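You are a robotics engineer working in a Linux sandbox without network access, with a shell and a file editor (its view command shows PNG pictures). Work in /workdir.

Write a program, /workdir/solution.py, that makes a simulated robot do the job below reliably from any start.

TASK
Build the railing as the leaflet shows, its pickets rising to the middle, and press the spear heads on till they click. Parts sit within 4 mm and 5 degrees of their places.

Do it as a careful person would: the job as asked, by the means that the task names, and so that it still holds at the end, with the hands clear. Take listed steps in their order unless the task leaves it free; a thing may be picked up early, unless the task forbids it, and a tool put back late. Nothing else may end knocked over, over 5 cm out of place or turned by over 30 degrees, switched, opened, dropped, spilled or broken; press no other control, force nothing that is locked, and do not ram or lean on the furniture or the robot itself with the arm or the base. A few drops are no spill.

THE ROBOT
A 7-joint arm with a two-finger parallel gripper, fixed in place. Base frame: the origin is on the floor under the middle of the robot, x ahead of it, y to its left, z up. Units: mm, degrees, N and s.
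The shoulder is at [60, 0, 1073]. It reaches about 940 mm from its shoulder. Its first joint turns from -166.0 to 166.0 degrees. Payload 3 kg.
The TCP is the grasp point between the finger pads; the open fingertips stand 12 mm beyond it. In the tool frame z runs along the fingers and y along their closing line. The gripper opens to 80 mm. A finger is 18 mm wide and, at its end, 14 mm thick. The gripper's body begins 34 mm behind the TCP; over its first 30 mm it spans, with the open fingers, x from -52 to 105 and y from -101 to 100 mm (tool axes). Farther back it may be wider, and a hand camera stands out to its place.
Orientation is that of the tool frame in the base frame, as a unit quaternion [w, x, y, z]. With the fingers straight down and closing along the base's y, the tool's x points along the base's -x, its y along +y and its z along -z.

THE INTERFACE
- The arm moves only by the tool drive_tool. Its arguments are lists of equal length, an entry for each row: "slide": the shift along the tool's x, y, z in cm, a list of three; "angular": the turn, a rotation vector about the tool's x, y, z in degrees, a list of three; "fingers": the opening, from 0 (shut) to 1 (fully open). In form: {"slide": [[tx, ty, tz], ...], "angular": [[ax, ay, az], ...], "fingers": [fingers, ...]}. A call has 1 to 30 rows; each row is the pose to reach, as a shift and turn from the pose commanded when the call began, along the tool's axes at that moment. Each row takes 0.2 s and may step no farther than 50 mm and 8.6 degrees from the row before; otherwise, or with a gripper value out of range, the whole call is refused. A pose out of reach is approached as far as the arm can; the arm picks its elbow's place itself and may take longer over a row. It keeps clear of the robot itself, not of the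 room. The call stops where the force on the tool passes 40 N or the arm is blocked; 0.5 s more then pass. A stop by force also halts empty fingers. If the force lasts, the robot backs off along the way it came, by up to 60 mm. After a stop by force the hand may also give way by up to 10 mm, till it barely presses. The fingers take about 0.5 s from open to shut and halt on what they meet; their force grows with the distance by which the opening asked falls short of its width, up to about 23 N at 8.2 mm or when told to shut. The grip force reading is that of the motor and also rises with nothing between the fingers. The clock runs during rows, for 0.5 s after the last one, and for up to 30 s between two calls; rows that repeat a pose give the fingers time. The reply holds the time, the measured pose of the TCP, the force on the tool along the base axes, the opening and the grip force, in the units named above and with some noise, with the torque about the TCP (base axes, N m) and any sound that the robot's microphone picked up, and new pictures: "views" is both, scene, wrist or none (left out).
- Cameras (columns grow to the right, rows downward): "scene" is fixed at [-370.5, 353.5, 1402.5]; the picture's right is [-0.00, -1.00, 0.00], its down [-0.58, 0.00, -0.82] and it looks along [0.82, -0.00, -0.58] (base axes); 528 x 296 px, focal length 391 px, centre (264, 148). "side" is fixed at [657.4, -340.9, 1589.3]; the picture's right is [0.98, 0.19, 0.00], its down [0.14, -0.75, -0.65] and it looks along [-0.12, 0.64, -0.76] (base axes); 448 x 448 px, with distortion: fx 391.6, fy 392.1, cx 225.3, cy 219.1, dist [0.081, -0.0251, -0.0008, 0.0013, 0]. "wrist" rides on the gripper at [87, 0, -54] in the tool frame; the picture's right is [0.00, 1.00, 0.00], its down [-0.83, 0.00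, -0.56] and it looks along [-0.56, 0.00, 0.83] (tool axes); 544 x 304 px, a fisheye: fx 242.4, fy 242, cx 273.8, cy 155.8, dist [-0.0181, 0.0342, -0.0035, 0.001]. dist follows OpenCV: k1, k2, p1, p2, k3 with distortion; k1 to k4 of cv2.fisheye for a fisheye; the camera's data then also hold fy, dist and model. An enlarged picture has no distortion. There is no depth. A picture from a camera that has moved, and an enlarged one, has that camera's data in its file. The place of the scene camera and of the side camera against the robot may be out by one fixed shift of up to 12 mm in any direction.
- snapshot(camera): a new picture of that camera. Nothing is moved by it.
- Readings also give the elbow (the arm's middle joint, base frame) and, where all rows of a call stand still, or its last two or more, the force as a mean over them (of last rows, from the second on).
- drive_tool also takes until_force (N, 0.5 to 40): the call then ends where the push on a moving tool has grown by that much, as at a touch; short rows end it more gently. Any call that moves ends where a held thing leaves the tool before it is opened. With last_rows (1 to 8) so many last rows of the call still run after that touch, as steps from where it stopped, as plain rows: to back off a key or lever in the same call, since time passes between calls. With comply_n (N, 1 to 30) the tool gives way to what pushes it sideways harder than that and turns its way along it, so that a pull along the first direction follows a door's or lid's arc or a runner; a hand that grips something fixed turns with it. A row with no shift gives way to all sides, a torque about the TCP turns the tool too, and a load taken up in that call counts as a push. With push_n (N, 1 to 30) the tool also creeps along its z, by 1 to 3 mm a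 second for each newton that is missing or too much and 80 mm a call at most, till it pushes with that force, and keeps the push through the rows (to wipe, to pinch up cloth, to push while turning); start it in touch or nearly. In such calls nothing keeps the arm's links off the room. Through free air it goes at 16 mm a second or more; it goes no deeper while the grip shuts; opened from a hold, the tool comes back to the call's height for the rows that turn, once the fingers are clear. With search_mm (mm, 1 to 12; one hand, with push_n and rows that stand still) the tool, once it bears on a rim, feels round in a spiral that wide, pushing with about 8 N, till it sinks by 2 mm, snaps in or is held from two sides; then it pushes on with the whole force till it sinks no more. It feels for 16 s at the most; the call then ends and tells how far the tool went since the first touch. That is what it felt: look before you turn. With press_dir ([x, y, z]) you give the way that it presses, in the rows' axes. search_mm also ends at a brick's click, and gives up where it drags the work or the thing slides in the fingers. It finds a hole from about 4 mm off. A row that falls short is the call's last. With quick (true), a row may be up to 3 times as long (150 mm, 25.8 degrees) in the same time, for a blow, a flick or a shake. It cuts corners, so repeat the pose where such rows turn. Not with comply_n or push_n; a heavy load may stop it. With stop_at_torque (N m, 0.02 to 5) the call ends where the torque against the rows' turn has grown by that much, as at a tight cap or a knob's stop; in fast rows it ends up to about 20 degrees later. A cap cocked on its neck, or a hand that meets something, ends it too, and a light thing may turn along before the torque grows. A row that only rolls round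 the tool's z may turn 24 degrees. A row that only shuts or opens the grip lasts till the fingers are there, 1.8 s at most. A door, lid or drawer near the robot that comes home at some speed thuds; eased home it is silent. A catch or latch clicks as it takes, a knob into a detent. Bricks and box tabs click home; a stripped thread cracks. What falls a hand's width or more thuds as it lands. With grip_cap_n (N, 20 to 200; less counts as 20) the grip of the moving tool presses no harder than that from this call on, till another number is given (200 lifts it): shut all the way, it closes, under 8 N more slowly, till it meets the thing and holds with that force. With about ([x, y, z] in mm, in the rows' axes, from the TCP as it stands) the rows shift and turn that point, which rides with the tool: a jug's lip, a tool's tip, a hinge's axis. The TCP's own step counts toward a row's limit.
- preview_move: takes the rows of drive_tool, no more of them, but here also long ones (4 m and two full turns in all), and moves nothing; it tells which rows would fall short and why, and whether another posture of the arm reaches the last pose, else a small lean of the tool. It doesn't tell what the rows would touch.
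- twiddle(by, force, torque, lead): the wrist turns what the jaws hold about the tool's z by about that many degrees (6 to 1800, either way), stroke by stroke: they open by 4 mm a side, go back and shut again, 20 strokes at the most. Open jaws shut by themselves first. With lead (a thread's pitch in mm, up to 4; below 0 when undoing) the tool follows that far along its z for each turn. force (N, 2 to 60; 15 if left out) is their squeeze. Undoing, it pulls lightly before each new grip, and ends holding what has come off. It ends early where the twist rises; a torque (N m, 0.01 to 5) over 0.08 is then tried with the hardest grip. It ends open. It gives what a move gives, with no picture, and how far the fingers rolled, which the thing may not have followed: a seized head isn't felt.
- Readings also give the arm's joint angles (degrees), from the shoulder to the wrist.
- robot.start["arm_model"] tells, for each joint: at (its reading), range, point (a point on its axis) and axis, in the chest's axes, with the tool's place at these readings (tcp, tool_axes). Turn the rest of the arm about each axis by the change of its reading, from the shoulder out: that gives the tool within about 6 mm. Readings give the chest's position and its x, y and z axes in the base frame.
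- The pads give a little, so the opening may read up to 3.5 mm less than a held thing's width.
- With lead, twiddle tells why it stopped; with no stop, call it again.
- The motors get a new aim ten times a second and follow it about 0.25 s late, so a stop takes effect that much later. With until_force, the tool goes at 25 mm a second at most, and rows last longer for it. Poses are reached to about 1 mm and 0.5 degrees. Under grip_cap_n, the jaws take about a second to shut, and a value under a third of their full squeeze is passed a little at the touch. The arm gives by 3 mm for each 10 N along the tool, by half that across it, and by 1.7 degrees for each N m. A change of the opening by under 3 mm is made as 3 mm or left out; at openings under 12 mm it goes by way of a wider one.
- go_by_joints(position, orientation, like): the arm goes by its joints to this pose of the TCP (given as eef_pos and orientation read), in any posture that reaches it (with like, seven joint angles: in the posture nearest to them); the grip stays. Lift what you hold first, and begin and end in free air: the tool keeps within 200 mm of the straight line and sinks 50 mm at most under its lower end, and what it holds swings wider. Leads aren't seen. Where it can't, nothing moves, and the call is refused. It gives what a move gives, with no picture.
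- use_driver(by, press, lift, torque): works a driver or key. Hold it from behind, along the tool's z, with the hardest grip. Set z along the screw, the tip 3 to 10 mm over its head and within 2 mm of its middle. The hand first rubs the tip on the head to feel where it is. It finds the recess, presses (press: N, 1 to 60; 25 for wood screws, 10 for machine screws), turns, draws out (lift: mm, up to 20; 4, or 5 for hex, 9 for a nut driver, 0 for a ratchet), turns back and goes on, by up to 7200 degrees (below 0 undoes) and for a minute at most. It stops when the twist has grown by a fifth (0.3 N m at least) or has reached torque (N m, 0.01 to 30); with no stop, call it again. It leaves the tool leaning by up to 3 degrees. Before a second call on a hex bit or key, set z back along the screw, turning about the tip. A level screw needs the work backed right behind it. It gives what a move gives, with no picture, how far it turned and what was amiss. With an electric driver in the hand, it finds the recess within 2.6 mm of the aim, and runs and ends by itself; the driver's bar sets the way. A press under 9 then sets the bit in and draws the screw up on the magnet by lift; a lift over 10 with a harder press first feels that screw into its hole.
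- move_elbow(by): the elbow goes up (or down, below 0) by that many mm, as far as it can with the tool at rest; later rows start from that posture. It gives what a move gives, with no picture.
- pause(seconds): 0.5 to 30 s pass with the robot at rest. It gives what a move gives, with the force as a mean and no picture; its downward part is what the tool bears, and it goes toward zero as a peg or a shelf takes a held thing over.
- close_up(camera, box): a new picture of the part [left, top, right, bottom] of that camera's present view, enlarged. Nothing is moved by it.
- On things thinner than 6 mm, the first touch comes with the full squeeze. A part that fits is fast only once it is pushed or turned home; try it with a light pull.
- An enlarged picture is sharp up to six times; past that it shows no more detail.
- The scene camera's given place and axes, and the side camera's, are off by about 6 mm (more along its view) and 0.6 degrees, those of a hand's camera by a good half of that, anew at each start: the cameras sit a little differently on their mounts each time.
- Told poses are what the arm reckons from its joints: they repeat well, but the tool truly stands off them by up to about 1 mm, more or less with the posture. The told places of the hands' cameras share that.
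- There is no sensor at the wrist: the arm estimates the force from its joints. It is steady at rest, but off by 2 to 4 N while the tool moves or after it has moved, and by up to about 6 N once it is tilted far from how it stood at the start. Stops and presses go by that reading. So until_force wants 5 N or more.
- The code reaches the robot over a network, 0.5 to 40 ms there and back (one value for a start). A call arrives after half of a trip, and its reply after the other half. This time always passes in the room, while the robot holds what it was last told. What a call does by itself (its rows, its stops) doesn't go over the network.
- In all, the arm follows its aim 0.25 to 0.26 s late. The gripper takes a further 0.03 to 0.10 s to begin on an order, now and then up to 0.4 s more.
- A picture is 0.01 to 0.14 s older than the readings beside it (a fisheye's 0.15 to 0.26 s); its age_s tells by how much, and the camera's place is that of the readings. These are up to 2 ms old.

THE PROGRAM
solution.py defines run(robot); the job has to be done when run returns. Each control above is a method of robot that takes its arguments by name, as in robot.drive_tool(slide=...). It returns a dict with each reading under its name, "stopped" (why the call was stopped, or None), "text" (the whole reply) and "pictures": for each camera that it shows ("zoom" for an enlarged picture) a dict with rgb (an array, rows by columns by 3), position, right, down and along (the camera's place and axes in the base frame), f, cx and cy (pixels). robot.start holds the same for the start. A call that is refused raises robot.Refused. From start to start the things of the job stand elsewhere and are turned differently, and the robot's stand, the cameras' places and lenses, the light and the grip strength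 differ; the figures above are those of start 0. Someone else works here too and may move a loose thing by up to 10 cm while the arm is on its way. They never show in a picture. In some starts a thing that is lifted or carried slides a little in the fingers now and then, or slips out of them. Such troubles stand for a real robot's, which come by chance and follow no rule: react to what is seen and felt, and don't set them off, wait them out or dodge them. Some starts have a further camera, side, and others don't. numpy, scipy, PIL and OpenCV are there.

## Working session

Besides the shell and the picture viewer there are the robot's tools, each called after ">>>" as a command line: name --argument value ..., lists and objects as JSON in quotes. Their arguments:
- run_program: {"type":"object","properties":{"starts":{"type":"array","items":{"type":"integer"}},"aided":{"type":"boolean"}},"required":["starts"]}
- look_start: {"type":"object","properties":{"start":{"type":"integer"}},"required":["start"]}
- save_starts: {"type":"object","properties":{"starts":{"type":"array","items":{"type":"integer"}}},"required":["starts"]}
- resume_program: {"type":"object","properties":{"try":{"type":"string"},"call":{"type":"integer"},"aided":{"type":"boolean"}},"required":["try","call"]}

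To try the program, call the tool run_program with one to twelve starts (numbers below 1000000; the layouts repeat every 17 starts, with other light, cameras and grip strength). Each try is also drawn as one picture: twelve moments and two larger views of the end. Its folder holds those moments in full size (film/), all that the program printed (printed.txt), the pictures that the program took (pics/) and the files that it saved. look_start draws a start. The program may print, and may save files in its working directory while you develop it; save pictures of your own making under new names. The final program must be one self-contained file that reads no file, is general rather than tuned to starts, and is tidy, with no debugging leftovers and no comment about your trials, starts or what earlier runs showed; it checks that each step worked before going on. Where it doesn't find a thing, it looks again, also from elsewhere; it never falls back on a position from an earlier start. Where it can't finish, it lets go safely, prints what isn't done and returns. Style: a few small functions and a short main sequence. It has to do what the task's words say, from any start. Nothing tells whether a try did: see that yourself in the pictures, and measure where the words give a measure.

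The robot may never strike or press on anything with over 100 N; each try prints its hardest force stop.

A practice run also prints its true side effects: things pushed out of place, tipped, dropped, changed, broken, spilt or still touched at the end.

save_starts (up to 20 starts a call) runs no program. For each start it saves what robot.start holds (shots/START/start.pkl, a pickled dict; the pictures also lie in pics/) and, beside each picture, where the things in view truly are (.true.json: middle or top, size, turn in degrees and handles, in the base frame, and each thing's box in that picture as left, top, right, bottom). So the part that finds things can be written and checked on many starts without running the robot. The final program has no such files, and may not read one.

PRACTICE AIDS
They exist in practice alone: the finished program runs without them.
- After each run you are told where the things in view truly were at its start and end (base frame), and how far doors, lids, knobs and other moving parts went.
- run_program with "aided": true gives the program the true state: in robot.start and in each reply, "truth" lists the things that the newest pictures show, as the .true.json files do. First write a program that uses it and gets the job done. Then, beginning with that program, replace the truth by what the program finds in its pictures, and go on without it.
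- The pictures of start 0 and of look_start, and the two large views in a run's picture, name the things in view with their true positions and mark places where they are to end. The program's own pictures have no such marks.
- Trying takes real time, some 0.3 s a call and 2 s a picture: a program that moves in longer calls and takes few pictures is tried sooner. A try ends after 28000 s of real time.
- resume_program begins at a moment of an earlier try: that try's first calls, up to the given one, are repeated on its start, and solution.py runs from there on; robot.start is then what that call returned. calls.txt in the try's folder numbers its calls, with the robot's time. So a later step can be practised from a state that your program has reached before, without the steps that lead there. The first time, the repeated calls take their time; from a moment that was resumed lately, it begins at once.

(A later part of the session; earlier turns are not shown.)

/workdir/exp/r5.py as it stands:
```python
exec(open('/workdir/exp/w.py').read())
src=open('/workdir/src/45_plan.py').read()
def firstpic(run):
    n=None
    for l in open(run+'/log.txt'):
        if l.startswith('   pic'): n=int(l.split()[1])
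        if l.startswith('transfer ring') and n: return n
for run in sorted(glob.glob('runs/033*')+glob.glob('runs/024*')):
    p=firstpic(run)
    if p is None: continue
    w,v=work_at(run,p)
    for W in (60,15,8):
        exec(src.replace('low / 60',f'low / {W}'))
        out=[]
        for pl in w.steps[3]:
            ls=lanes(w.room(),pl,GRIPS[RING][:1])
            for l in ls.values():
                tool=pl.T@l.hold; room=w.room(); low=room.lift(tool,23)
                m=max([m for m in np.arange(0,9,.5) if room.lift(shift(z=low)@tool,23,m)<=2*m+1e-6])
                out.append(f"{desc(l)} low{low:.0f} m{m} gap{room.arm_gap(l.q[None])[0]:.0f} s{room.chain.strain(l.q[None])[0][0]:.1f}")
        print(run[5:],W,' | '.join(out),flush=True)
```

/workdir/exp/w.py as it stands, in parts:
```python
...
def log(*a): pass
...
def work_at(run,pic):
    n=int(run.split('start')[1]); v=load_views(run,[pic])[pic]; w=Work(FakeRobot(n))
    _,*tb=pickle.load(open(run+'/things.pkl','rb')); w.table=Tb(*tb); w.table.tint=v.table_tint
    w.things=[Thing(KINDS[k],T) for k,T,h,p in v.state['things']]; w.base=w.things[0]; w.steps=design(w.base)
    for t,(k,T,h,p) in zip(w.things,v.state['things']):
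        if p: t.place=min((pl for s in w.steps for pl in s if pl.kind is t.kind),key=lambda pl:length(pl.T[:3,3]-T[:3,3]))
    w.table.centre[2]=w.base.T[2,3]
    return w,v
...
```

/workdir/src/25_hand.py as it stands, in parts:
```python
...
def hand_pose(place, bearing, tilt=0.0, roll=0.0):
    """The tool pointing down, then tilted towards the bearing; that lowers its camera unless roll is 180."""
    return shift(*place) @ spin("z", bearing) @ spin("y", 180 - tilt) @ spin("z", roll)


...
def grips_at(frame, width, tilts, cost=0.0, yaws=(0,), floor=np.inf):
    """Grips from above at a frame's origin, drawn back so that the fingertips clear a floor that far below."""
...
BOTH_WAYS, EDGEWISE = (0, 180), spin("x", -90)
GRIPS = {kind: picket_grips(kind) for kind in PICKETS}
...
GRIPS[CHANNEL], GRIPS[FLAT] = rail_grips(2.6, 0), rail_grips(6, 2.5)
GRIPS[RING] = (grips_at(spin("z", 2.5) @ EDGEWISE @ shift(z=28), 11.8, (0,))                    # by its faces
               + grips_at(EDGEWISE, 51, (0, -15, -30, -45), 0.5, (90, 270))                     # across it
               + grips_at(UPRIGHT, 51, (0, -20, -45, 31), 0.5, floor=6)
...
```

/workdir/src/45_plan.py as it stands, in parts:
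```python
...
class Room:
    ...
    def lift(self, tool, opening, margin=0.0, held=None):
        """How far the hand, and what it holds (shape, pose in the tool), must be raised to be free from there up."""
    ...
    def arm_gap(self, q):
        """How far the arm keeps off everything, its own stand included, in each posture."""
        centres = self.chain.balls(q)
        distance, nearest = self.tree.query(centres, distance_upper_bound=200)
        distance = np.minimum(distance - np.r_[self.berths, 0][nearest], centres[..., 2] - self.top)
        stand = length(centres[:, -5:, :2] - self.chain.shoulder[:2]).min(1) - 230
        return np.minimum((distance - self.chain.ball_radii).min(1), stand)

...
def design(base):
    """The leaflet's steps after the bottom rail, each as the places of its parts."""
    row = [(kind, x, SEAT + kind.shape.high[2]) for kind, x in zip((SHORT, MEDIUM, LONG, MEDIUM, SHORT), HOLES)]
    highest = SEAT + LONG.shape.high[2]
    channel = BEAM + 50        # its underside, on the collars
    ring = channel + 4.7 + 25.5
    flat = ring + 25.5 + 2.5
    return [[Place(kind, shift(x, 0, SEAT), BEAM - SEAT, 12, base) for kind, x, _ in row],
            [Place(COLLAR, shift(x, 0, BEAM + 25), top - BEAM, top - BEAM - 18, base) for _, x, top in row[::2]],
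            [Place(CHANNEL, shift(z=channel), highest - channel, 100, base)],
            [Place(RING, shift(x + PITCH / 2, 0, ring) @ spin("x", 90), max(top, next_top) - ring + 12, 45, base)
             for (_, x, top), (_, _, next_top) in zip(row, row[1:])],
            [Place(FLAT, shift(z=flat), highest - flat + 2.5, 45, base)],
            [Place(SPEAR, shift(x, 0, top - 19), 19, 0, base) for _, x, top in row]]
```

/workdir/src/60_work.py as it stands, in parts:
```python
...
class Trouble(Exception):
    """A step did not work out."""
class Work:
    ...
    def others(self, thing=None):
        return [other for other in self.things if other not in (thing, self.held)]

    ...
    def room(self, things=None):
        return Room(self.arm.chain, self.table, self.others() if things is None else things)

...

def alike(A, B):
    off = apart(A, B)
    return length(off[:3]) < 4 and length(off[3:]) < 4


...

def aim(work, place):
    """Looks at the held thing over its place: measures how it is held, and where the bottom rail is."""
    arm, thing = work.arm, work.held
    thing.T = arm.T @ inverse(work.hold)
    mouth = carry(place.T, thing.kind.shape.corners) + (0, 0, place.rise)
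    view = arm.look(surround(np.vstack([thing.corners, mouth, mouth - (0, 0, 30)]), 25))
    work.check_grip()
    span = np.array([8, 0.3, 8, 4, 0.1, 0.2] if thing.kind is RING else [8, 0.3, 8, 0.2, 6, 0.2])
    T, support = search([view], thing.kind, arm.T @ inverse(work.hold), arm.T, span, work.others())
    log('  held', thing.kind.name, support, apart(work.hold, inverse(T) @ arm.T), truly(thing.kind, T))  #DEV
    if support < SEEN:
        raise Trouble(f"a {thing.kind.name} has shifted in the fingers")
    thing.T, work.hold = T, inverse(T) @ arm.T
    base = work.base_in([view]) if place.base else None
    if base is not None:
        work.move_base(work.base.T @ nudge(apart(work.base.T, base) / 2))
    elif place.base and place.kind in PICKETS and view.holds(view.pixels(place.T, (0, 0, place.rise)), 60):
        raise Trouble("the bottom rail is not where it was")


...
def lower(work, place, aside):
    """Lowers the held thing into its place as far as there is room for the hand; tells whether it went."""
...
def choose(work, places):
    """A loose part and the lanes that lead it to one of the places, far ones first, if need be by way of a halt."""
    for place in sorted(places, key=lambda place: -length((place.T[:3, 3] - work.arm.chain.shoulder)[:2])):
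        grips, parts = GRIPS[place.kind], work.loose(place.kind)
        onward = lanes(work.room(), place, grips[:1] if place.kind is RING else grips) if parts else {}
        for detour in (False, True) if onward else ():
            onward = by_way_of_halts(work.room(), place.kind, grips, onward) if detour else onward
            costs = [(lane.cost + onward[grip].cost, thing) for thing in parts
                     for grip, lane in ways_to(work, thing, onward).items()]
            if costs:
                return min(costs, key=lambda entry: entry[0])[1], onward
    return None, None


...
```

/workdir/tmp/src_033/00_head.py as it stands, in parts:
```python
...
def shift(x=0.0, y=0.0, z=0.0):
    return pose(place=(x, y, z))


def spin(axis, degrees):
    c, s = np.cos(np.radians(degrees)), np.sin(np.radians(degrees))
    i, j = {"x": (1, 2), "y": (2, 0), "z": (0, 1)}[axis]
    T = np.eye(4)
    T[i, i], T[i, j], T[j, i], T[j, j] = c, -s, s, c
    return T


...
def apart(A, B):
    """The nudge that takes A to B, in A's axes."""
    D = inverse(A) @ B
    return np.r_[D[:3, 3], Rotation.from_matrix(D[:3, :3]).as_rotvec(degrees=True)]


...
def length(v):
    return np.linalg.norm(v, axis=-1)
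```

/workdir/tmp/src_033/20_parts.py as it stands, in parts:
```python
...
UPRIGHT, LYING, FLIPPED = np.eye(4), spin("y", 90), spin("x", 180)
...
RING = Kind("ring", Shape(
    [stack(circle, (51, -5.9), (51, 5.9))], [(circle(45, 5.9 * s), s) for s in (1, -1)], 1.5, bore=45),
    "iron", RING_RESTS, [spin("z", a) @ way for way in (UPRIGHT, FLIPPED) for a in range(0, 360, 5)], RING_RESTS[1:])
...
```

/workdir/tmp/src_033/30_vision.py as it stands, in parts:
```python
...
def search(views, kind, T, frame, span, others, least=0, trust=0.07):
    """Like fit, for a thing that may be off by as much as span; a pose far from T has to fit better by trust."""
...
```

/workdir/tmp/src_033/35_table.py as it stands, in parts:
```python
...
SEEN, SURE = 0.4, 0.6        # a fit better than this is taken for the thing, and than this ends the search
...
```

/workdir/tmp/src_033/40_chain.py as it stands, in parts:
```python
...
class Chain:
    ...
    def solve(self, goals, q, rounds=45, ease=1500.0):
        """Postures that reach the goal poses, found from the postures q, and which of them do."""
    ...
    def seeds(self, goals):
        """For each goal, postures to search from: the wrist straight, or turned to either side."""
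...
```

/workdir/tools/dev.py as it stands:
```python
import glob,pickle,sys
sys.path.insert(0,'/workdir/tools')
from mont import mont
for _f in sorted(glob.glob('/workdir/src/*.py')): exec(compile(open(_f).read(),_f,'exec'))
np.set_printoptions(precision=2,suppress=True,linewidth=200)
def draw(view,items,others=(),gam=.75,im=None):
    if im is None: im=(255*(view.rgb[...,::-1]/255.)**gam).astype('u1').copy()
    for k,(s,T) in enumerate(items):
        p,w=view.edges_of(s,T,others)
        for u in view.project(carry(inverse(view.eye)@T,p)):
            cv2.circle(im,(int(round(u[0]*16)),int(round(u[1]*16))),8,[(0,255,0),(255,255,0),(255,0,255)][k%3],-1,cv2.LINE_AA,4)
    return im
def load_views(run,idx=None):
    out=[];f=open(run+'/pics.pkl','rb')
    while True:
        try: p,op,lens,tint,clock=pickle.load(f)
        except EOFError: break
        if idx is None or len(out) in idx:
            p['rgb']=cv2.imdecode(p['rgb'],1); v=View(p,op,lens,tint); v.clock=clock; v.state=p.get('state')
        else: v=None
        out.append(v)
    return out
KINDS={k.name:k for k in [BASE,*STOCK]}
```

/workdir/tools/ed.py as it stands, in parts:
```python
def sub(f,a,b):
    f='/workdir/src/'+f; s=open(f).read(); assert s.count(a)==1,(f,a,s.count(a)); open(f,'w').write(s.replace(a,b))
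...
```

```bash
cd /workdir; export OMP_NUM_THREADS=1 OPENBLAS_NUM_THREADS=1
cat > /tmp/e.py <<'E'
exec(open('/workdir/tools/ed.py').read())
sub('60_work.py',"""    span = np.array([8, 0.3, 8, 4, 0.1, 0.2] if thing.kind is RING else [8, 0.3, 8, 0.2, 6, 0.2])
    T, support = search([view], thing.kind, arm.T @ inverse(work.hold), arm.T, span, work.others())
""","""    for turns in ((4, 0.1, 0.2) if thing.kind is RING else (0.2, 6, 0.2), (0.2, 45, 0.2)):
        span = np.array([8, 0.3, 8, *turns])
        T, support = search([view], thing.kind, arm.T @ inverse(work.hold), arm.T, span, work.others())
        if support > SEEN + 0.12:
            break
""")
sub('60_work.py',"""def alike(A, B):
    off = apart(A, B)
    return length(off[:3]) < 4 and length(off[3:]) < 4
""","""def alike(A, B, within=4):
    off = apart(A, B)
    return length(off[:3]) < within and length(off[3:]) < within
""")
sub('60_work.py',"""        aim(work, place)
        went = lower(work, place, aside)
""","""        aim(work, place)
        if not alike(work.hold, lane.hold, 15):
            raise Trouble(f"a {place.kind.name} has turned in the fingers")
        went = lower(work, place, aside)
""")
E
python /tmp/e.py; bash tools/build.sh
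cat runs/02[24]*/log.txt runs/03[35]*/log.txt | python -c "
import sys,re,numpy as np
prev=None
for l in sys.stdin:
    if l.startswith('  held'):
        v=np.array(re.search(r'\[(.*?)\]',l).group(1).split(),float); prev=(l[:30],v)
    if l.startswith('  lower') and prev and max(np.linalg.norm(prev[1][3:]),np.linalg.norm(prev[1][:3]))>4: print(prev)
"
sed -i 's/for W in (60,15,8)/for W in (60,)/' exp/r5.py; sed -i "s/glob.glob('runs\/033\*')+glob.glob('runs\/024\*')/glob.glob('runs\/03[35]*')+glob.glob('runs\/024*10[24]')/" exp/r5.py; timeout 500 python exp/r5.py
```

```text
1850 solution.py
('  held collar 0.71 [ -0.04  -0', array([ -0.04,  -0.27,   0.05,  -4.11,   0.05, -11.28]))
('  held collar 0.68 [-0.06  0.0', array([-0.06,  0.04, -0.03,  2.11,  0.14,  5.62]))
('  held collar 0.73 [-0.06  0.0', array([-0.06,  0.02,  0.01, -1.55, -0.08, -4.23]))
('  held collar 0.74 [-0.1  -0.0', array([-0.1 , -0.02,  0.06,  2.07,  0.11,  5.64]))
024_start102 60 g0 t7 c0.4 low10 m8.5 gap244 s0.0 | g0 t-2 c1.2 low16 m3.0 gap225 s0.1 | g0 t-3 c1.2 low16 m3.0 gap219 s0.1 | g0 t-13 c0.4 low11 m8.5 gap231 s0.0
024_start104 60 g0 t7 c0.4 low10 m8.5 gap288 s0.0 | g0 t-2 c1.2 low16 m3.0 gap372 s0.1 | g0 t-3 c1.3 low16 m3.0 gap397 s0.3 | g0 t-12 c2.7 low31 m8.5 gap373 s0.3
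033_start108 60 g0 t7 c0.4 low10 m8.5 gap258 s0.0 | g0 t-2 c1.2 low16 m3.0 gap341 s0.1 | g0 t-3 c1.2 low16 m3.0 gap397 s0.1 | g0 t-2 c1.5 low16 m3.0 gap377 s0.6
033_start109 60 g0 t8 c0.4 low10 m8.5 gap345 s0.0 | g0 t-3 c1.2 low16 m3.0 gap331 s0.1 | g0 t-2 c1.1 low16 m3.0 gap326 s0.0 | g0 t-12 c0.4 low11 m8.5 gap337 s0.0
033_start110 60 g0 t7 c0.4 low10 m8.5 gap251 s0.0 | g0 t-2 c1.3 low16 m3.0 gap261 s0.2 | g0 t-3 c1.1 low16 m3.0 gap283 s0.0 | g0 t-13 c0.4 low11 m8.5 gap325 s0.0
033_start112 60 g0 t7 c0.4 low10 m8.5 gap369 s0.0 | g0 t-2 c1.2 low16 m3.0 gap356 s0.1 | g0 t-3 c1.1 low16 m3.0 gap354 s0.0 | g0 t-13 c0.4 low11 m8.5 gap366 s0.0
033_start113 60 g0 t7 c0.4 low10 m8.5 gap323 s0.0 | g0 t-2 c1.2 low16 m3.0 gap397 s0.1 | g0 t-17 c3.3 low33 m8.5 gap166 s0.9
033_start114 60 g0 t8 c0.4 low10 m8.5 gap365 s0.0 | g0 t-3 c1.2 low16 m3.0 gap357 s0.1 | g0 t-2 c1.1 low16 m3.0 gap358 s0.0 | g0 t-12 c0.4 low11 m8.5 gap373 s0.0
033_start115 60 g0 t7 c0.4 low10 m8.5 gap272 s0.0 | g0 t-2 c1.3 low16 m3.0 gap354 s0.2 | g0 t-3 c1.2 low16 m3.0 gap397 s0.1 | g0 t-7 c2.4 low28 m8.5 gap375 s0.4
035_start116 60 g0 t7 c0.4 low10 m8.5 gap288 s0.0 | g0 t-2 c1.1 low16 m3.0 gap367 s0.0 | g0 t-3 c1.2 low16 m3.0 gap397 s0.2 | g0 t-7 c2.4 low28 m8.5 gap374 s0.6
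035_start117 60 g0 t7 c0.4 low10 m8.5 gap276 s0.0 | g0 t-2 c1.2 low16 m3.0 gap264 s0.1 | g0 t-3 c1.1 low16 m3.0 gap264 s0.0 | g0 t-13 c0.4 low11 m8.5 gap281 s0.0
035_start118 60 g0 t8 c0.4 low10 m8.5 gap243 s0.0 | g0 t-3 c1.4 low16 m3.0 gap262 s0.3 | g0 t-2 c1.1 low16 m3.0 gap292 s0.0 | g0 t-12 c0.4 low11 m8.5 gap343 s0.0
035_start119 60 g0 t7 c0.4 low10 m8.5 gap247 s0.0 | g0 t-2 c1.2 low16 m3.0 gap228 s0.1 | g0 t-3 c1.2 low16 m3.0 gap222 s0.1 | g0 t-13 c0.4 low11 m8.5 gap233 s0.0
035_start120 60 g0 t8 c0.4 low10 m8.5 gap372 s0.0 | g0 t-3 c1.2 low16 m3.0 gap354 s0.1 | g0 t-2 c1.1 low16 m3.0 gap347 s0.0 | g0 t-12 c0.4 low11 m8.5 gap353 s0.0
035_start121 60 g0 t7 c0.4 low10 m8.5 gap288 s0.0 | g0 t-2 c1.2 low16 m3.0 gap372 s0.1 | g0 t-3 c1.3 low16 m3.0 gap397 s0.4 | g0 t-12 c2.7 low31 m8.5 gap373 s0.3
035_start128 60 g0 t7 c0.4 low10 m8.5 gap211 s0.1 | g0 t-2 c1.3 low16 m3.0 gap220 s0.3 | g0 t-3 c1.1 low16 m3.0 gap242 s0.0 | g0 t-13 c0.4 low11 m8.5 gap285 s0.0
035_start130 60 g0 t8 c0.4 low10 m8.5 gap322 s0.0 | g0 t-3 c1.2 low16 m3.0 gap397 s0.1 | g0 t-18 c3.3 low33 m8.5 gap166 s0.8
```

```bash
cd /workdir; export OMP_NUM_THREADS=1 OPENBLAS_NUM_THREADS=1
cat > exp/r10.py <<'E'
exec(open('/workdir/exp/w.py').read())
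def firstpic(run):
    n=None
    for l in open(run+'/log.txt'):
        if l.startswith('   pic'): n=int(l.split()[1])
        if l.startswith('transfer ring') and n: return n
for run in ['runs/035_start130']:
    w,v=work_at(run,firstpic(run)); room=w.room(); chain=room.chain
    for pl in w.steps[3]:
        d=length((pl.T[:3,3]-chain.shoulder)[:2]); print('place',pl.own[0,3],d)
        if d<780: continue
        for flip in (UPRIGHT,FLIPPED):
          for a in np.arange(0,360,2.5):
            hold=spin('z',a)@flip@EDGEWISE@shift(z=28)@hand_pose((0,0,0),0,0); tool=pl.T@hold
            if tool[2,2]>-0.6: continue
            out=(tool[:2,2]@(pl.T[:3,3]-chain.shoulder)[:2])/d
            if out<-0.1: continue
            low=room.lift(tool,23); top=max(pl.rise+45,room.lift(tool,80,16,(RING.shape,inverse(hold))))
            if low>60: continue
            goals=np.array([[shift(z=up)@tool for up in np.linspace(low,top,3)]]*3)
            q,ok=chain.solve(goals[:,0],chain.seeds(goals[::3,0]).reshape(-1,7)); s=''
            for k in range(3):
                q,ok=chain.solve(goals[:,k],q,rounds=12,ease=0); s+=f' | {ok.astype(int)} {room.arm_gap(q).round()} j4 {q[:,3].round()}'
            print(' tilt',round(np.degrees(np.arccos(-tool[2,2]))*(-1 if tool[2,0]>0 else 1),1),'low',round(low),'top',round(top),s)
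E
python exp/r10.py
```

```text
place -96.0 669.7272725264673
place -32.0 733.2802834685325
place 32.0 796.904842918906
 tilt 0.0 low 18 top 161  | [1 1 1] [38. 38. 38.] j4 [45. 45. 45.] | [1 1 1] [107. 107. 107.] j4 [36. 36. 36.] | [0 0 0] [119. 119. 119.] j4 [33. 33. 33.]
 tilt 2.5 low 31 top 161  | [1 1 1] [48. 48. 48.] j4 [53. 53. 53.] | [1 1 1] [112. 112. 112.] j4 [48. 48. 48.] | [0 0 0] [167. 167. 166.] j4 [33. 33. 33.]
 tilt 5.0 low 41 top 161  | [1 1 1] [56. 56. 56.] j4 [59. 59. 59.] | [1 1 1] [115. 115. 115.] j4 [55. 55. 55.] | [1 1 1] [396. 396. 396.] j4 [45. 45. 45.]
 tilt 7.5 low 48 top 161  | [1 1 1] [61. 61. 61.] j4 [64. 64. 64.] | [1 1 1] [117. 117. 117.] j4 [61. 61. 61.] | [1 1 1] [396. 396. 396.] j4 [54. 54. 54.]
 tilt 10.0 low 49 top 161  | [1 1 1] [61. 61. 61.] j4 [69. 69. 69.] | [1 1 1] [117. 117. 117.] j4 [66. 66. 66.] | [1 1 1] [394. 394. 394.] j4 [60. 60. 60.]
 tilt 12.5 low 51 top 161  | [1 1 1] [61. 61. 61.] j4 [73. 73. 73.] | [1 1 1] [116. 116. 116.] j4 [70. 70. 70.] | [1 1 1] [393. 393. 393.] j4 [66. 66. 66.]
 tilt 15.0 low 52 top 161  | [1 1 1] [61. 61. 61.] j4 [77. 77. 77.] | [1 1 1] [115. 115. 115.] j4 [75. 75. 74.] | [1 1 1] [391. 391. 391.] j4 [70. 70. 70.]
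 tilt 17.5 low 53 top 161  | [1 1 1] [60. 60. 60.] j4 [80. 80. 80.] | [1 1 1] [114. 114. 114.] j4 [78. 78. 78.] | [1 1 1] [389. 389. 389.] j4 [74. 74. 74.]
 tilt 20.0 low 53 top 161  | [1 1 1] [60. 60. 60.] j4 [83. 83. 83.] | [1 1 1] [113. 113. 113.] j4 [81. 81. 81.] | [1 1 1] [387. 387. 387.] j4 [78. 78. 78.]
 tilt 22.5 low 54 top 161  | [1 1 1] [60. 60. 60.] j4 [86. 86. 86.] | [1 1 1] [112. 112. 112.] j4 [85. 85. 84.] | [1 1 1] [384. 384. 384.] j4 [82. 82. 81.]
 tilt 25.0 low 55 top 161  | [1 1 1] [59. 59. 59.] j4 [88. 88. 88.] | [1 1 1] [110. 110. 110.] j4 [87. 87. 87.] | [1 1 1] [381. 381. 381.] j4 [85. 85. 85.]
 tilt 27.5 low 55 top 161  | [1 1 1] [59. 59. 59.] j4 [91. 91. 90.] | [1 1 1] [109. 109. 109.] j4 [90. 90. 90.] | [1 1 1] [377. 378. 376.] j4 [88. 88. 87.]
 tilt 30.0 low 55 top 161  | [1 1 1] [59. 59. 59.] j4 [93. 93. 92.] | [1 1 1] [108. 108. 108.] j4 [92. 92. 92.] | [1 1 1] [368. 372. 366.] j4 [90. 90. 90.]
 tilt 32.5 low 56 top 161  | [1 1 1] [59. 59. 59.] j4 [95. 94. 94.] | [1 1 1] [107. 107. 107.] j4 [94. 94. 94.] | [1 1 1] [359. 365. 356.] j4 [93. 92. 92.]
 tilt 35.0 low 56 top 161  | [1 1 1] [59. 59. 59.] j4 [96. 96. 95.] | [1 1 1] [105. 105. 105.] j4 [96. 96. 95.] | [1 1 1] [167. 167. 167.] j4 [95. 94. 94.]
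 tilt 37.5 low 56 top 161  | [1 1 1] [55. 55. 55.] j4 [98. 97. 96.] | [1 1 1] [104. 104. 104.] j4 [98. 97. 96.] | [1 1 1] [165. 165. 165.] j4 [97. 96. 95.]
 tilt 40.0 low 59 top 161  | [1 1 1] [54. 54. 54.] j4 [99. 97. 96.] | [1 1 1] [104. 104. 104.] j4 [100.  98.  97.] | [1 1 1] [150. 150. 150.] j4 [99. 97. 96.]
 tilt -5.0 low 21 top 161  | [0 0 0] [-10. -10. -11.] j4 [33. 33. 33.] | [0 0 0] [36. 36. 36.] j4 [33. 33. 33.] | [0 0 0] [80. 80. 80.] j4 [33. 33. 33.]
 tilt -2.5 low 16 top 161  | [0 0 0] [20. 20. 20.] j4 [33. 33. 33.] | [0 0 0] [59. 59. 59.] j4 [33. 33. 33.] | [0 0 0] [97. 97. 97.] j4 [33. 33. 33.]
 tilt 5.0 low 32 top 161  | [0 0 0] [-3. 49. -3.] j4 [33. 41. 33.] | [0 0 0] [ 40. 110.  40.] j4 [33. 39. 33.] | [0 0 0] [ 80. 307.  80.] j4 [33. 35. 33.]
 tilt 2.5 low 33 top 161  | [0 0 0] [30. 50. 30.] j4 [33. 46. 33.] | [0 0 0] [ 63. 111.  63.] j4 [33. 42. 33.] | [0 0 0] [ 97. 306.  97.] j4 [33. 38. 33.]
 tilt -0.0 low 35 top 161  | [1 0 1] [53. 50. 53.] j4 [44. 50. 44.] | [0 0 0] [112. 112. 111.] j4 [33. 47. 33.] | [0 0 0] [119. 305. 119.] j4 [33. 41. 33.]
 tilt -2.5 low 36 top 161  | [1 0 1] [53. 51. 53.] j4 [53. 55. 53.] | [1 0 1] [114. 112. 114.] j4 [47. 52. 47.] | [0 0 0] [167. 304. 167.] j4 [33. 46. 33.]
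 tilt -5.0 low 41 top 161  | [1 0 1] [56. 54. 56.] j4 [59. 59. 59.] | [1 0 1] [115. 114. 115.] j4 [55. 56. 55.] | [1 0 1] [396. 302. 396.] j4 [45. 51. 45.]
 tilt -7.5 low 48 top 161  | [1 0 1] [61. 60. 61.] j4 [64. 63. 64.] | [1 0 1] [117. 116. 117.] j4 [61. 60. 61.] | [1 0 1] [396. 300. 396.] j4 [54. 56. 54.]
 tilt -10.0 low 49 top 161  | [1 0 1] [61. 60. 61.] j4 [69. 67. 69.] | [1 0 1] [117. 116. 117.] j4 [66. 64. 66.] | [1 0 1] [394. 299. 394.] j4 [60. 60. 60.]
 tilt -12.5 low 51 top 161  | [1 0 1] [61. 61. 61.] j4 [73. 70. 73.] | [1 0 1] [116. 115. 116.] j4 [70. 68. 70.] | [1 0 1] [393. 299. 393.] j4 [66. 64. 66.]
 tilt -15.0 low 52 top 161  | [1 0 1] [61. 60. 61.] j4 [76. 74. 76.] | [1 0 1] [115. 114. 115.] j4 [74. 72. 74.] | [1 0 1] [391. 299. 391.] j4 [70. 68. 70.]
 tilt -17.5 low 53 top 161  | [1 0 1] [60. 60. 60.] j4 [80. 76. 80.] | [1 0 1] [114. 113. 114.] j4 [78. 75. 78.] | [1 0 1] [389. 300. 389.] j4 [74. 72. 74.]
 tilt -20.0 low 53 top 161  | [1 0 1] [60. 60. 60.] j4 [83. 79. 83.] | [1 0 1] [113. 112. 113.] j4 [81. 78. 81.] | [1 0 1] [387. 168. 387.] j4 [78. 75. 78.]
 tilt -22.5 low 54 top 161  | [1 0 1] [60. 60. 60.] j4 [85. 82. 85.] | [1 0 1] [112. 111. 112.] j4 [84. 80. 84.] | [1 0 1] [384. 166. 384.] j4 [81. 78. 81.]
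 tilt -25.0 low 55 top 161  | [1 0 1] [59. 59. 59.] j4 [88. 84. 88.] | [1 0 1] [110. 110. 110.] j4 [87. 83. 87.] | [1 0 1] [381. 164. 381.] j4 [84. 81. 84.]
 tilt -27.5 low 55 top 161  | [1 0 1] [59. 59. 59.] j4 [90. 86. 90.] | [1 0 1] [109. 109. 109.] j4 [89. 85. 89.] | [1 0 1] [375. 163. 375.] j4 [87. 83. 87.]
 tilt -30.0 low 55 top 161  | [1 0 1] [59. 59. 59.] j4 [92. 87. 92.] | [1 0 1] [108. 108. 108.] j4 [92. 87. 91.] | [1 0 1] [366. 161. 365.] j4 [90. 85. 90.]
 tilt -32.5 low 56 top 161  | [1 0 1] [59. 59. 59.] j4 [94. 89. 93.] | [1 0 1] [107. 106. 107.] j4 [94. 89. 93.] | [1 0 1] [356. 159. 355.] j4 [92. 88. 92.]
 tilt -35.0 low 56 top 161  | [1 0 1] [59. 58. 59.] j4 [95. 90. 95.] | [1 0 1] [105. 105. 105.] j4 [95. 90. 95.] | [1 0 1] [167. 157. 167.] j4 [94. 89. 94.]
 tilt -37.5 low 56 top 161  | [1 0 1] [55. 54. 55.] j4 [97. 91. 95.] | [1 0 1] [104. 103. 104.] j4 [97. 92. 96.] | [1 0 1] [165. 155. 165.] j4 [96. 91. 95.]
 tilt -40.0 low 57 top 161  | [1 0 1] [53. 52. 53.] j4 [98. 92. 95.] | [1 0 1] [103. 103. 103.] j4 [99. 93. 96.] | [1 0 1] [150. 149. 150.] j4 [98. 92. 96.]
place 96.0 860.5850819050289
 tilt 0.0 low 33 top 141  | [0 0 0] [-26. -25. -26.] j4 [33. 33. 33.] | [0 0 0] [-11. -11. -12.] j4 [33. 33. 33.] | [0 0 0] [24. 24. 24.] j4 [33. 33. 33.]
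 tilt 2.5 low 35 top 141  | [0 0 0] [-22. -21. -22.] j4 [33. 33. 33.] | [0 0 0] [-1. -1. -2.] j4 [33. 33. 33.] | [0 0 0] [34. 34. 34.] j4 [33. 33. 33.]
 tilt 5.0 low 37 top 141  | [0 0 0] [-16. -15. -16.] j4 [33. 33. 33.] | [0 0 0] [10. 11. 10.] j4 [33. 33. 33.] | [0 0 0] [45. 45. 44.] j4 [33. 33. 33.]
 tilt 7.5 low 39 top 141  | [0 0 0] [-6. -5. -6.] j4 [33. 33. 33.] | [0 0 0] [23. 24. 23.] j4 [33. 33. 33.] | [0 0 0] [57. 57. 56.] j4 [33. 33. 33.]
 tilt 10.0 low 40 top 141  | [0 0 0] [8. 9. 7.] j4 [33. 33. 33.] | [0 0 0] [39. 39. 39.] j4 [33. 33. 33.] | [0 0 0] [70. 71. 70.] j4 [33. 33. 33.]
 tilt 12.5 low 42 top 141  | [0 0 0] [29. 29. 28.] j4 [33. 33. 33.] | [0 0 0] [59. 59. 59.] j4 [33. 33. 33.] | [0 0 0] [87. 88. 87.] j4 [33. 33. 33.]
 tilt 15.0 low 43 top 141  | [1 1 1] [64. 64. 64.] j4 [38. 38. 38.] | [0 0 0] [94. 94. 93.] j4 [33. 33. 33.] | [0 0 0] [109. 110. 109.] j4 [33. 33. 33.]
 tilt 17.5 low 44 top 141  | [1 1 1] [60. 60. 60.] j4 [48. 48. 48.] | [1 1 1] [105. 105. 105.] j4 [45. 45. 45.] | [1 1 1] [166. 166. 166.] j4 [36. 36. 36.]
 tilt 20.0 low 45 top 141  | [1 1 1] [56. 56. 56.] j4 [55. 55. 54.] | [1 1 1] [102. 102. 102.] j4 [53. 52. 52.] | [1 1 1] [148. 148. 148.] j4 [48. 48. 47.]
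 tilt 22.5 low 44 top 141  | [1 1 1] [50. 50. 50.] j4 [60. 60. 60.] | [1 1 1] [97. 97. 97.] j4 [58. 58. 58.] | [1 1 1] [145. 145. 145.] j4 [55. 55. 54.]
 tilt 25.0 low 36 top 141  | [1 1 1] [37. 37. 37.] j4 [64. 64. 64.] | [1 1 1] [89. 89. 89.] j4 [63. 63. 63.] | [1 1 1] [141. 141. 141.] j4 [60. 60. 60.]
 tilt 27.5 low 37 top 141  | [1 1 1] [34. 34. 34.] j4 [68. 67. 67.] | [1 1 1] [85. 85. 85.] j4 [67. 67. 67.] | [1 1 1] [137. 137. 137.] j4 [65. 64. 64.]
 tilt 30.0 low 38 top 141  | [1 1 1] [30. 30. 30.] j4 [71. 71. 70.] | [1 1 1] [81. 81. 81.] j4 [70. 70. 70.] | [1 1 1] [133. 133. 133.] j4 [68. 68. 68.]
 tilt 32.5 low 38 top 141  | [1 1 1] [26. 26. 26.] j4 [73. 73. 73.] | [1 1 1] [77. 77. 77.] j4 [73. 73. 73.] | [1 1 1] [129. 129. 129.] j4 [72. 72. 71.]
 tilt -5.0 low 23 top 141  | [0 0 0] [-35. -34. -35.] j4 [33. 33. 33.] | [0 0 0] [-29. -28. -29.] j4 [33. 33. 33.] | [0 0 0] [6. 6. 6.] j4 [33. 33. 33.]
 tilt -2.5 low 28 top 141  | [0 0 0] [-30. -30. -31.] j4 [33. 33. 33.] | [0 0 0] [-21. -20. -21.] j4 [33. 33. 33.] | [0 0 0] [15. 15. 15.] j4 [33. 33. 33.]
 tilt 5.0 low 12 top 141  | [0 0 0] [-36.  10. -37.] j4 [33. 33. 33.] | [0 0 0] [-31.  71. -31.] j4 [33. 33. 33.] | [0 0 0] [  6. 133.   6.] j4 [33. 33. 33.]
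 tilt 2.5 low 13 top 141  | [0 0 0] [-32.  10. -32.] j4 [33. 33. 33.] | [0 0 0] [-24.  72. -24.] j4 [33. 33. 33.] | [0 0 0] [ 15. 133.  15.] j4 [33. 33. 33.]
 tilt -0.0 low 15 top 141  | [0 0 0] [-27.  16. -28.] j4 [33. 33. 33.] | [0 0 0] [-16.  75. -16.] j4 [33. 33. 33.] | [0 0 0] [ 24. 134.  24.] j4 [33. 33. 33.]
 tilt -2.5 low 16 top 141  | [0 0 0] [-23.  31. -23.] j4 [33. 33. 33.] | [0 0 0] [-7. 82. -7.] j4 [33. 33. 33.] | [0 0 0] [ 34. 136.  34.] j4 [33. 33. 33.]
 tilt -5.0 low 21 top 141  | [0 0 0] [-22.  34. -22.] j4 [33. 35. 33.] | [0 0 0] [ 5. 87.  5.] j4 [33. 34. 33.] | [0 0 0] [ 45. 139.  44.] j4 [33. 33. 33.]
 tilt -7.5 low 28 top 141  | [0 0 0] [-14.  39. -13.] j4 [33. 37. 33.] | [0 0 0] [20. 90. 20.] j4 [33. 36. 33.] | [0 0 0] [ 57. 141.  57.] j4 [33. 34. 33.]
 tilt -10.0 low 29 top 141  | [0 0 0] [ 0. 39.  0.] j4 [33. 40. 33.] | [0 0 0] [35. 89. 35.] j4 [33. 39. 33.] | [0 0 0] [ 70. 141.  70.] j4 [33. 36. 33.]
 tilt -12.5 low 31 top 141  | [0 0 0] [22. 39. 21.] j4 [33. 44. 33.] | [0 0 0] [56. 89. 56.] j4 [33. 42. 33.] | [0 0 0] [ 87. 140.  87.] j4 [33. 39. 33.]
 tilt -15.0 low 32 top 141  | [1 0 1] [53. 39. 53.] j4 [39. 48. 39.] | [0 0 0] [95. 88. 94.] j4 [33. 46. 33.] | [0 0 0] [110. 139. 110.] j4 [33. 43. 33.]
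 tilt -17.5 low 33 top 141  | [1 0 1] [49. 38. 49.] j4 [49. 52. 48.] | [1 0 1] [100.  86. 100.] j4 [46. 51. 45.] | [1 0 1] [166. 137. 166.] j4 [36. 47. 36.]
 tilt -20.0 low 33 top 141  | [1 0 1] [45. 36. 45.] j4 [55. 56. 55.] | [1 0 1] [96. 84. 96.] j4 [53. 55. 53.] | [1 0 1] [148. 134. 148.] j4 [48. 52. 47.]
 tilt -22.5 low 34 top 141  | [1 0 1] [40. 35. 40.] j4 [60. 59. 59.] | [1 0 1] [92. 82. 92.] j4 [59. 58. 58.] | [1 0 1] [145. 132. 145.] j4 [55. 56. 54.]
 tilt -25.0 low 35 top 141  | [1 0 1] [36. 33. 36.] j4 [64. 62. 64.] | [1 0 1] [88. 80. 88.] j4 [63. 62. 63.] | [1 0 1] [141. 129. 141.] j4 [60. 60. 60.]
 tilt -27.5 low 42 top 141  | [1 0 1] [39. 37. 39.] j4 [67. 65. 67.] | [1 0 1] [88. 80. 88.] j4 [67. 65. 66.] | [1 0 1] [137. 126. 137.] j4 [64. 63. 64.]
 tilt -30.0 low 51 top 141  | [1 0 1] [43. 41. 43.] j4 [70. 67. 70.] | [1 0 1] [88. 82. 88.] j4 [70. 67. 70.] | [1 0 1] [133. 123. 133.] j4 [68. 66. 68.]
 tilt -32.5 low 59 top 141  | [1 0 1] [47. 45. 47.] j4 [73. 70. 73.] | [1 0 1] [88. 82. 88.] j4 [73. 70. 73.] | [1 0 1] [129. 120. 129.] j4 [71. 69. 71.]
```

```bash
cd /workdir; export OMP_NUM_THREADS=1 OPENBLAS_NUM_THREADS=1
cat > /tmp/e.py <<'E'
exec(open('/workdir/tools/ed.py').read())
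sub('25_hand.py',"""GRIPS[RING] = (grips_at(spin("z", 2.5) @ EDGEWISE @ shift(z=28), 11.8, (0,))                    # by its faces
""","""BY_FACES = [grips_at(spin("z", roll) @ EDGEWISE @ shift(z=28), 11.8, (0,))[0] for roll in (0, 2.5)]        # of a ring
GRIPS[RING] = (BY_FACES
""")
sub('60_work.py',"grips[:1] if place.kind is RING else grips","BY_FACES if place.kind is RING else grips")
sub('45_plan.py',"- ring + 12, 45, base)","- ring + 12, 58, base)")
E
python /tmp/e.py; bash tools/build.sh; sed -i 's/GRIPS\[RING\]\[:1\]/BY_FACES/; s/for l in ls.values():/for l in sorted(ls.values(),key=lambda l:l.cost)[:1]:/' exp/r5.py;  time timeout 500 python exp/r5.py
```

```text
1851 solution.py
024_start102 60 g0 t10 c0.3 low9 m8.5 gap247 s0.0 | g1 t-2 c1.2 low16 m3.0 gap225 s0.1 | g1 t-3 c1.2 low16 m3.0 gap219 s0.1 | g0 t-10 c0.3 low9 m8.5 gap229 s0.0
024_start104 60 g0 t10 c0.3 low9 m8.5 gap278 s0.0 | g1 t-2 c1.2 low16 m3.0 gap372 s0.1 | g1 t-3 c1.3 low16 m3.0 gap397 s0.3 | g0 t-10 c2.6 low29 m8.5 gap374 s0.6
033_start108 60 g0 t10 c0.3 low9 m8.5 gap248 s0.0 | g1 t-2 c1.2 low16 m3.0 gap341 s0.1 | g1 t-3 c1.2 low16 m3.0 gap397 s0.1 | g1 t-2 c1.5 low16 m3.0 gap377 s0.6
033_start109 60 g0 t10 c0.3 low9 m8.5 gap348 s0.0 | g1 t-3 c1.2 low16 m3.0 gap331 s0.1 | g1 t-2 c1.1 low16 m3.0 gap326 s0.0 | g0 t-10 c0.3 low9 m8.5 gap335 s0.0
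033_start110 60 g0 t10 c0.3 low9 m8.5 gap251 s0.0 | g1 t-2 c1.3 low16 m3.0 gap261 s0.2 | g1 t-3 c1.1 low16 m3.0 gap283 s0.0 | g0 t-10 c0.3 low9 m8.5 gap320 s0.0
033_start112 60 g0 t10 c0.3 low9 m8.5 gap371 s0.0 | g1 t-2 c1.2 low16 m3.0 gap356 s0.1 | g1 t-3 c1.1 low16 m3.0 gap354 s0.0 | g0 t-10 c0.3 low9 m8.5 gap364 s0.0
033_start113 60 g0 t10 c0.3 low9 m8.5 gap314 s0.0 | g1 t-2 c1.2 low16 m3.0 gap397 s0.1 | g0 t5 c4.8 low41 m8.5 gap396 s0.4 | g1 t-17 c3.3 low33 m8.5 gap166 s0.9
033_start114 60 g0 t10 c0.3 low9 m8.5 gap367 s0.0 | g1 t-3 c1.2 low16 m3.0 gap357 s0.1 | g1 t-2 c1.1 low16 m3.0 gap358 s0.0 | g0 t-10 c0.3 low9 m8.5 gap373 s0.0
033_start115 60 g0 t10 c0.3 low9 m8.5 gap262 s0.0 | g1 t-2 c1.3 low16 m3.0 gap354 s0.2 | g1 t-3 c1.2 low16 m3.0 gap397 s0.1 | g0 t-5 c2.0 low21 m8.5 gap362 s0.7
035_start116 60 g0 t10 c0.3 low9 m8.5 gap279 s0.0 | g1 t-2 c1.1 low16 m3.0 gap367 s0.0 | g1 t-3 c1.2 low16 m3.0 gap397 s0.2 | g0 t-10 c2.4 low29 m8.5 gap374 s0.3
035_start117 60 g0 t10 c0.3 low9 m8.5 gap279 s0.0 | g1 t-2 c1.2 low16 m3.0 gap264 s0.1 | g1 t-3 c1.1 low16 m3.0 gap264 s0.0 | g0 t-10 c0.3 low9 m8.5 gap278 s0.0
035_start118 60 g0 t10 c0.3 low9 m8.5 gap242 s0.0 | g1 t-3 c1.4 low16 m3.0 gap262 s0.3 | g1 t-2 c1.1 low16 m3.0 gap292 s0.0 | g0 t-10 c0.3 low9 m8.5 gap337 s0.0
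035_start119 60 g0 t10 c0.3 low9 m8.5 gap250 s0.0 | g1 t-2 c1.2 low16 m3.0 gap228 s0.1 | g1 t-3 c1.2 low16 m3.0 gap222 s0.1 | g0 t-10 c0.3 low9 m8.5 gap231 s0.0
035_start120 60 g0 t10 c0.3 low9 m8.5 gap374 s0.0 | g1 t-3 c1.2 low16 m3.0 gap354 s0.1 | g1 t-2 c1.1 low16 m3.0 gap347 s0.0 | g0 t-10 c0.3 low9 m8.5 gap352 s0.0
035_start121 60 g0 t10 c0.3 low9 m8.5 gap279 s0.0 | g1 t-2 c1.2 low16 m3.0 gap372 s0.1 | g1 t-3 c1.3 low16 m3.0 gap397 s0.4 | g0 t-10 c2.6 low29 m8.5 gap373 s0.6
035_start128 60 g0 t10 c0.4 low9 m8.5 gap211 s0.1 | g1 t-2 c1.3 low16 m3.0 gap220 s0.3 | g1 t-3 c1.1 low16 m3.0 gap242 s0.0 | g0 t-10 c0.3 low9 m8.5 gap280 s0.0
035_start130 60 g0 t10 c0.3 low9 m8.5 gap313 s0.0 | g1 t-3 c1.2 low16 m3.0 gap397 s0.1 | g0 t5 c4.8 low41 m8.5 gap396 s0.3 | g1 t-18 c3.3 low33 m8.5 gap166 s0.8
real	1m38.598s
user	1m37.419s
sys	0m0.604s
```

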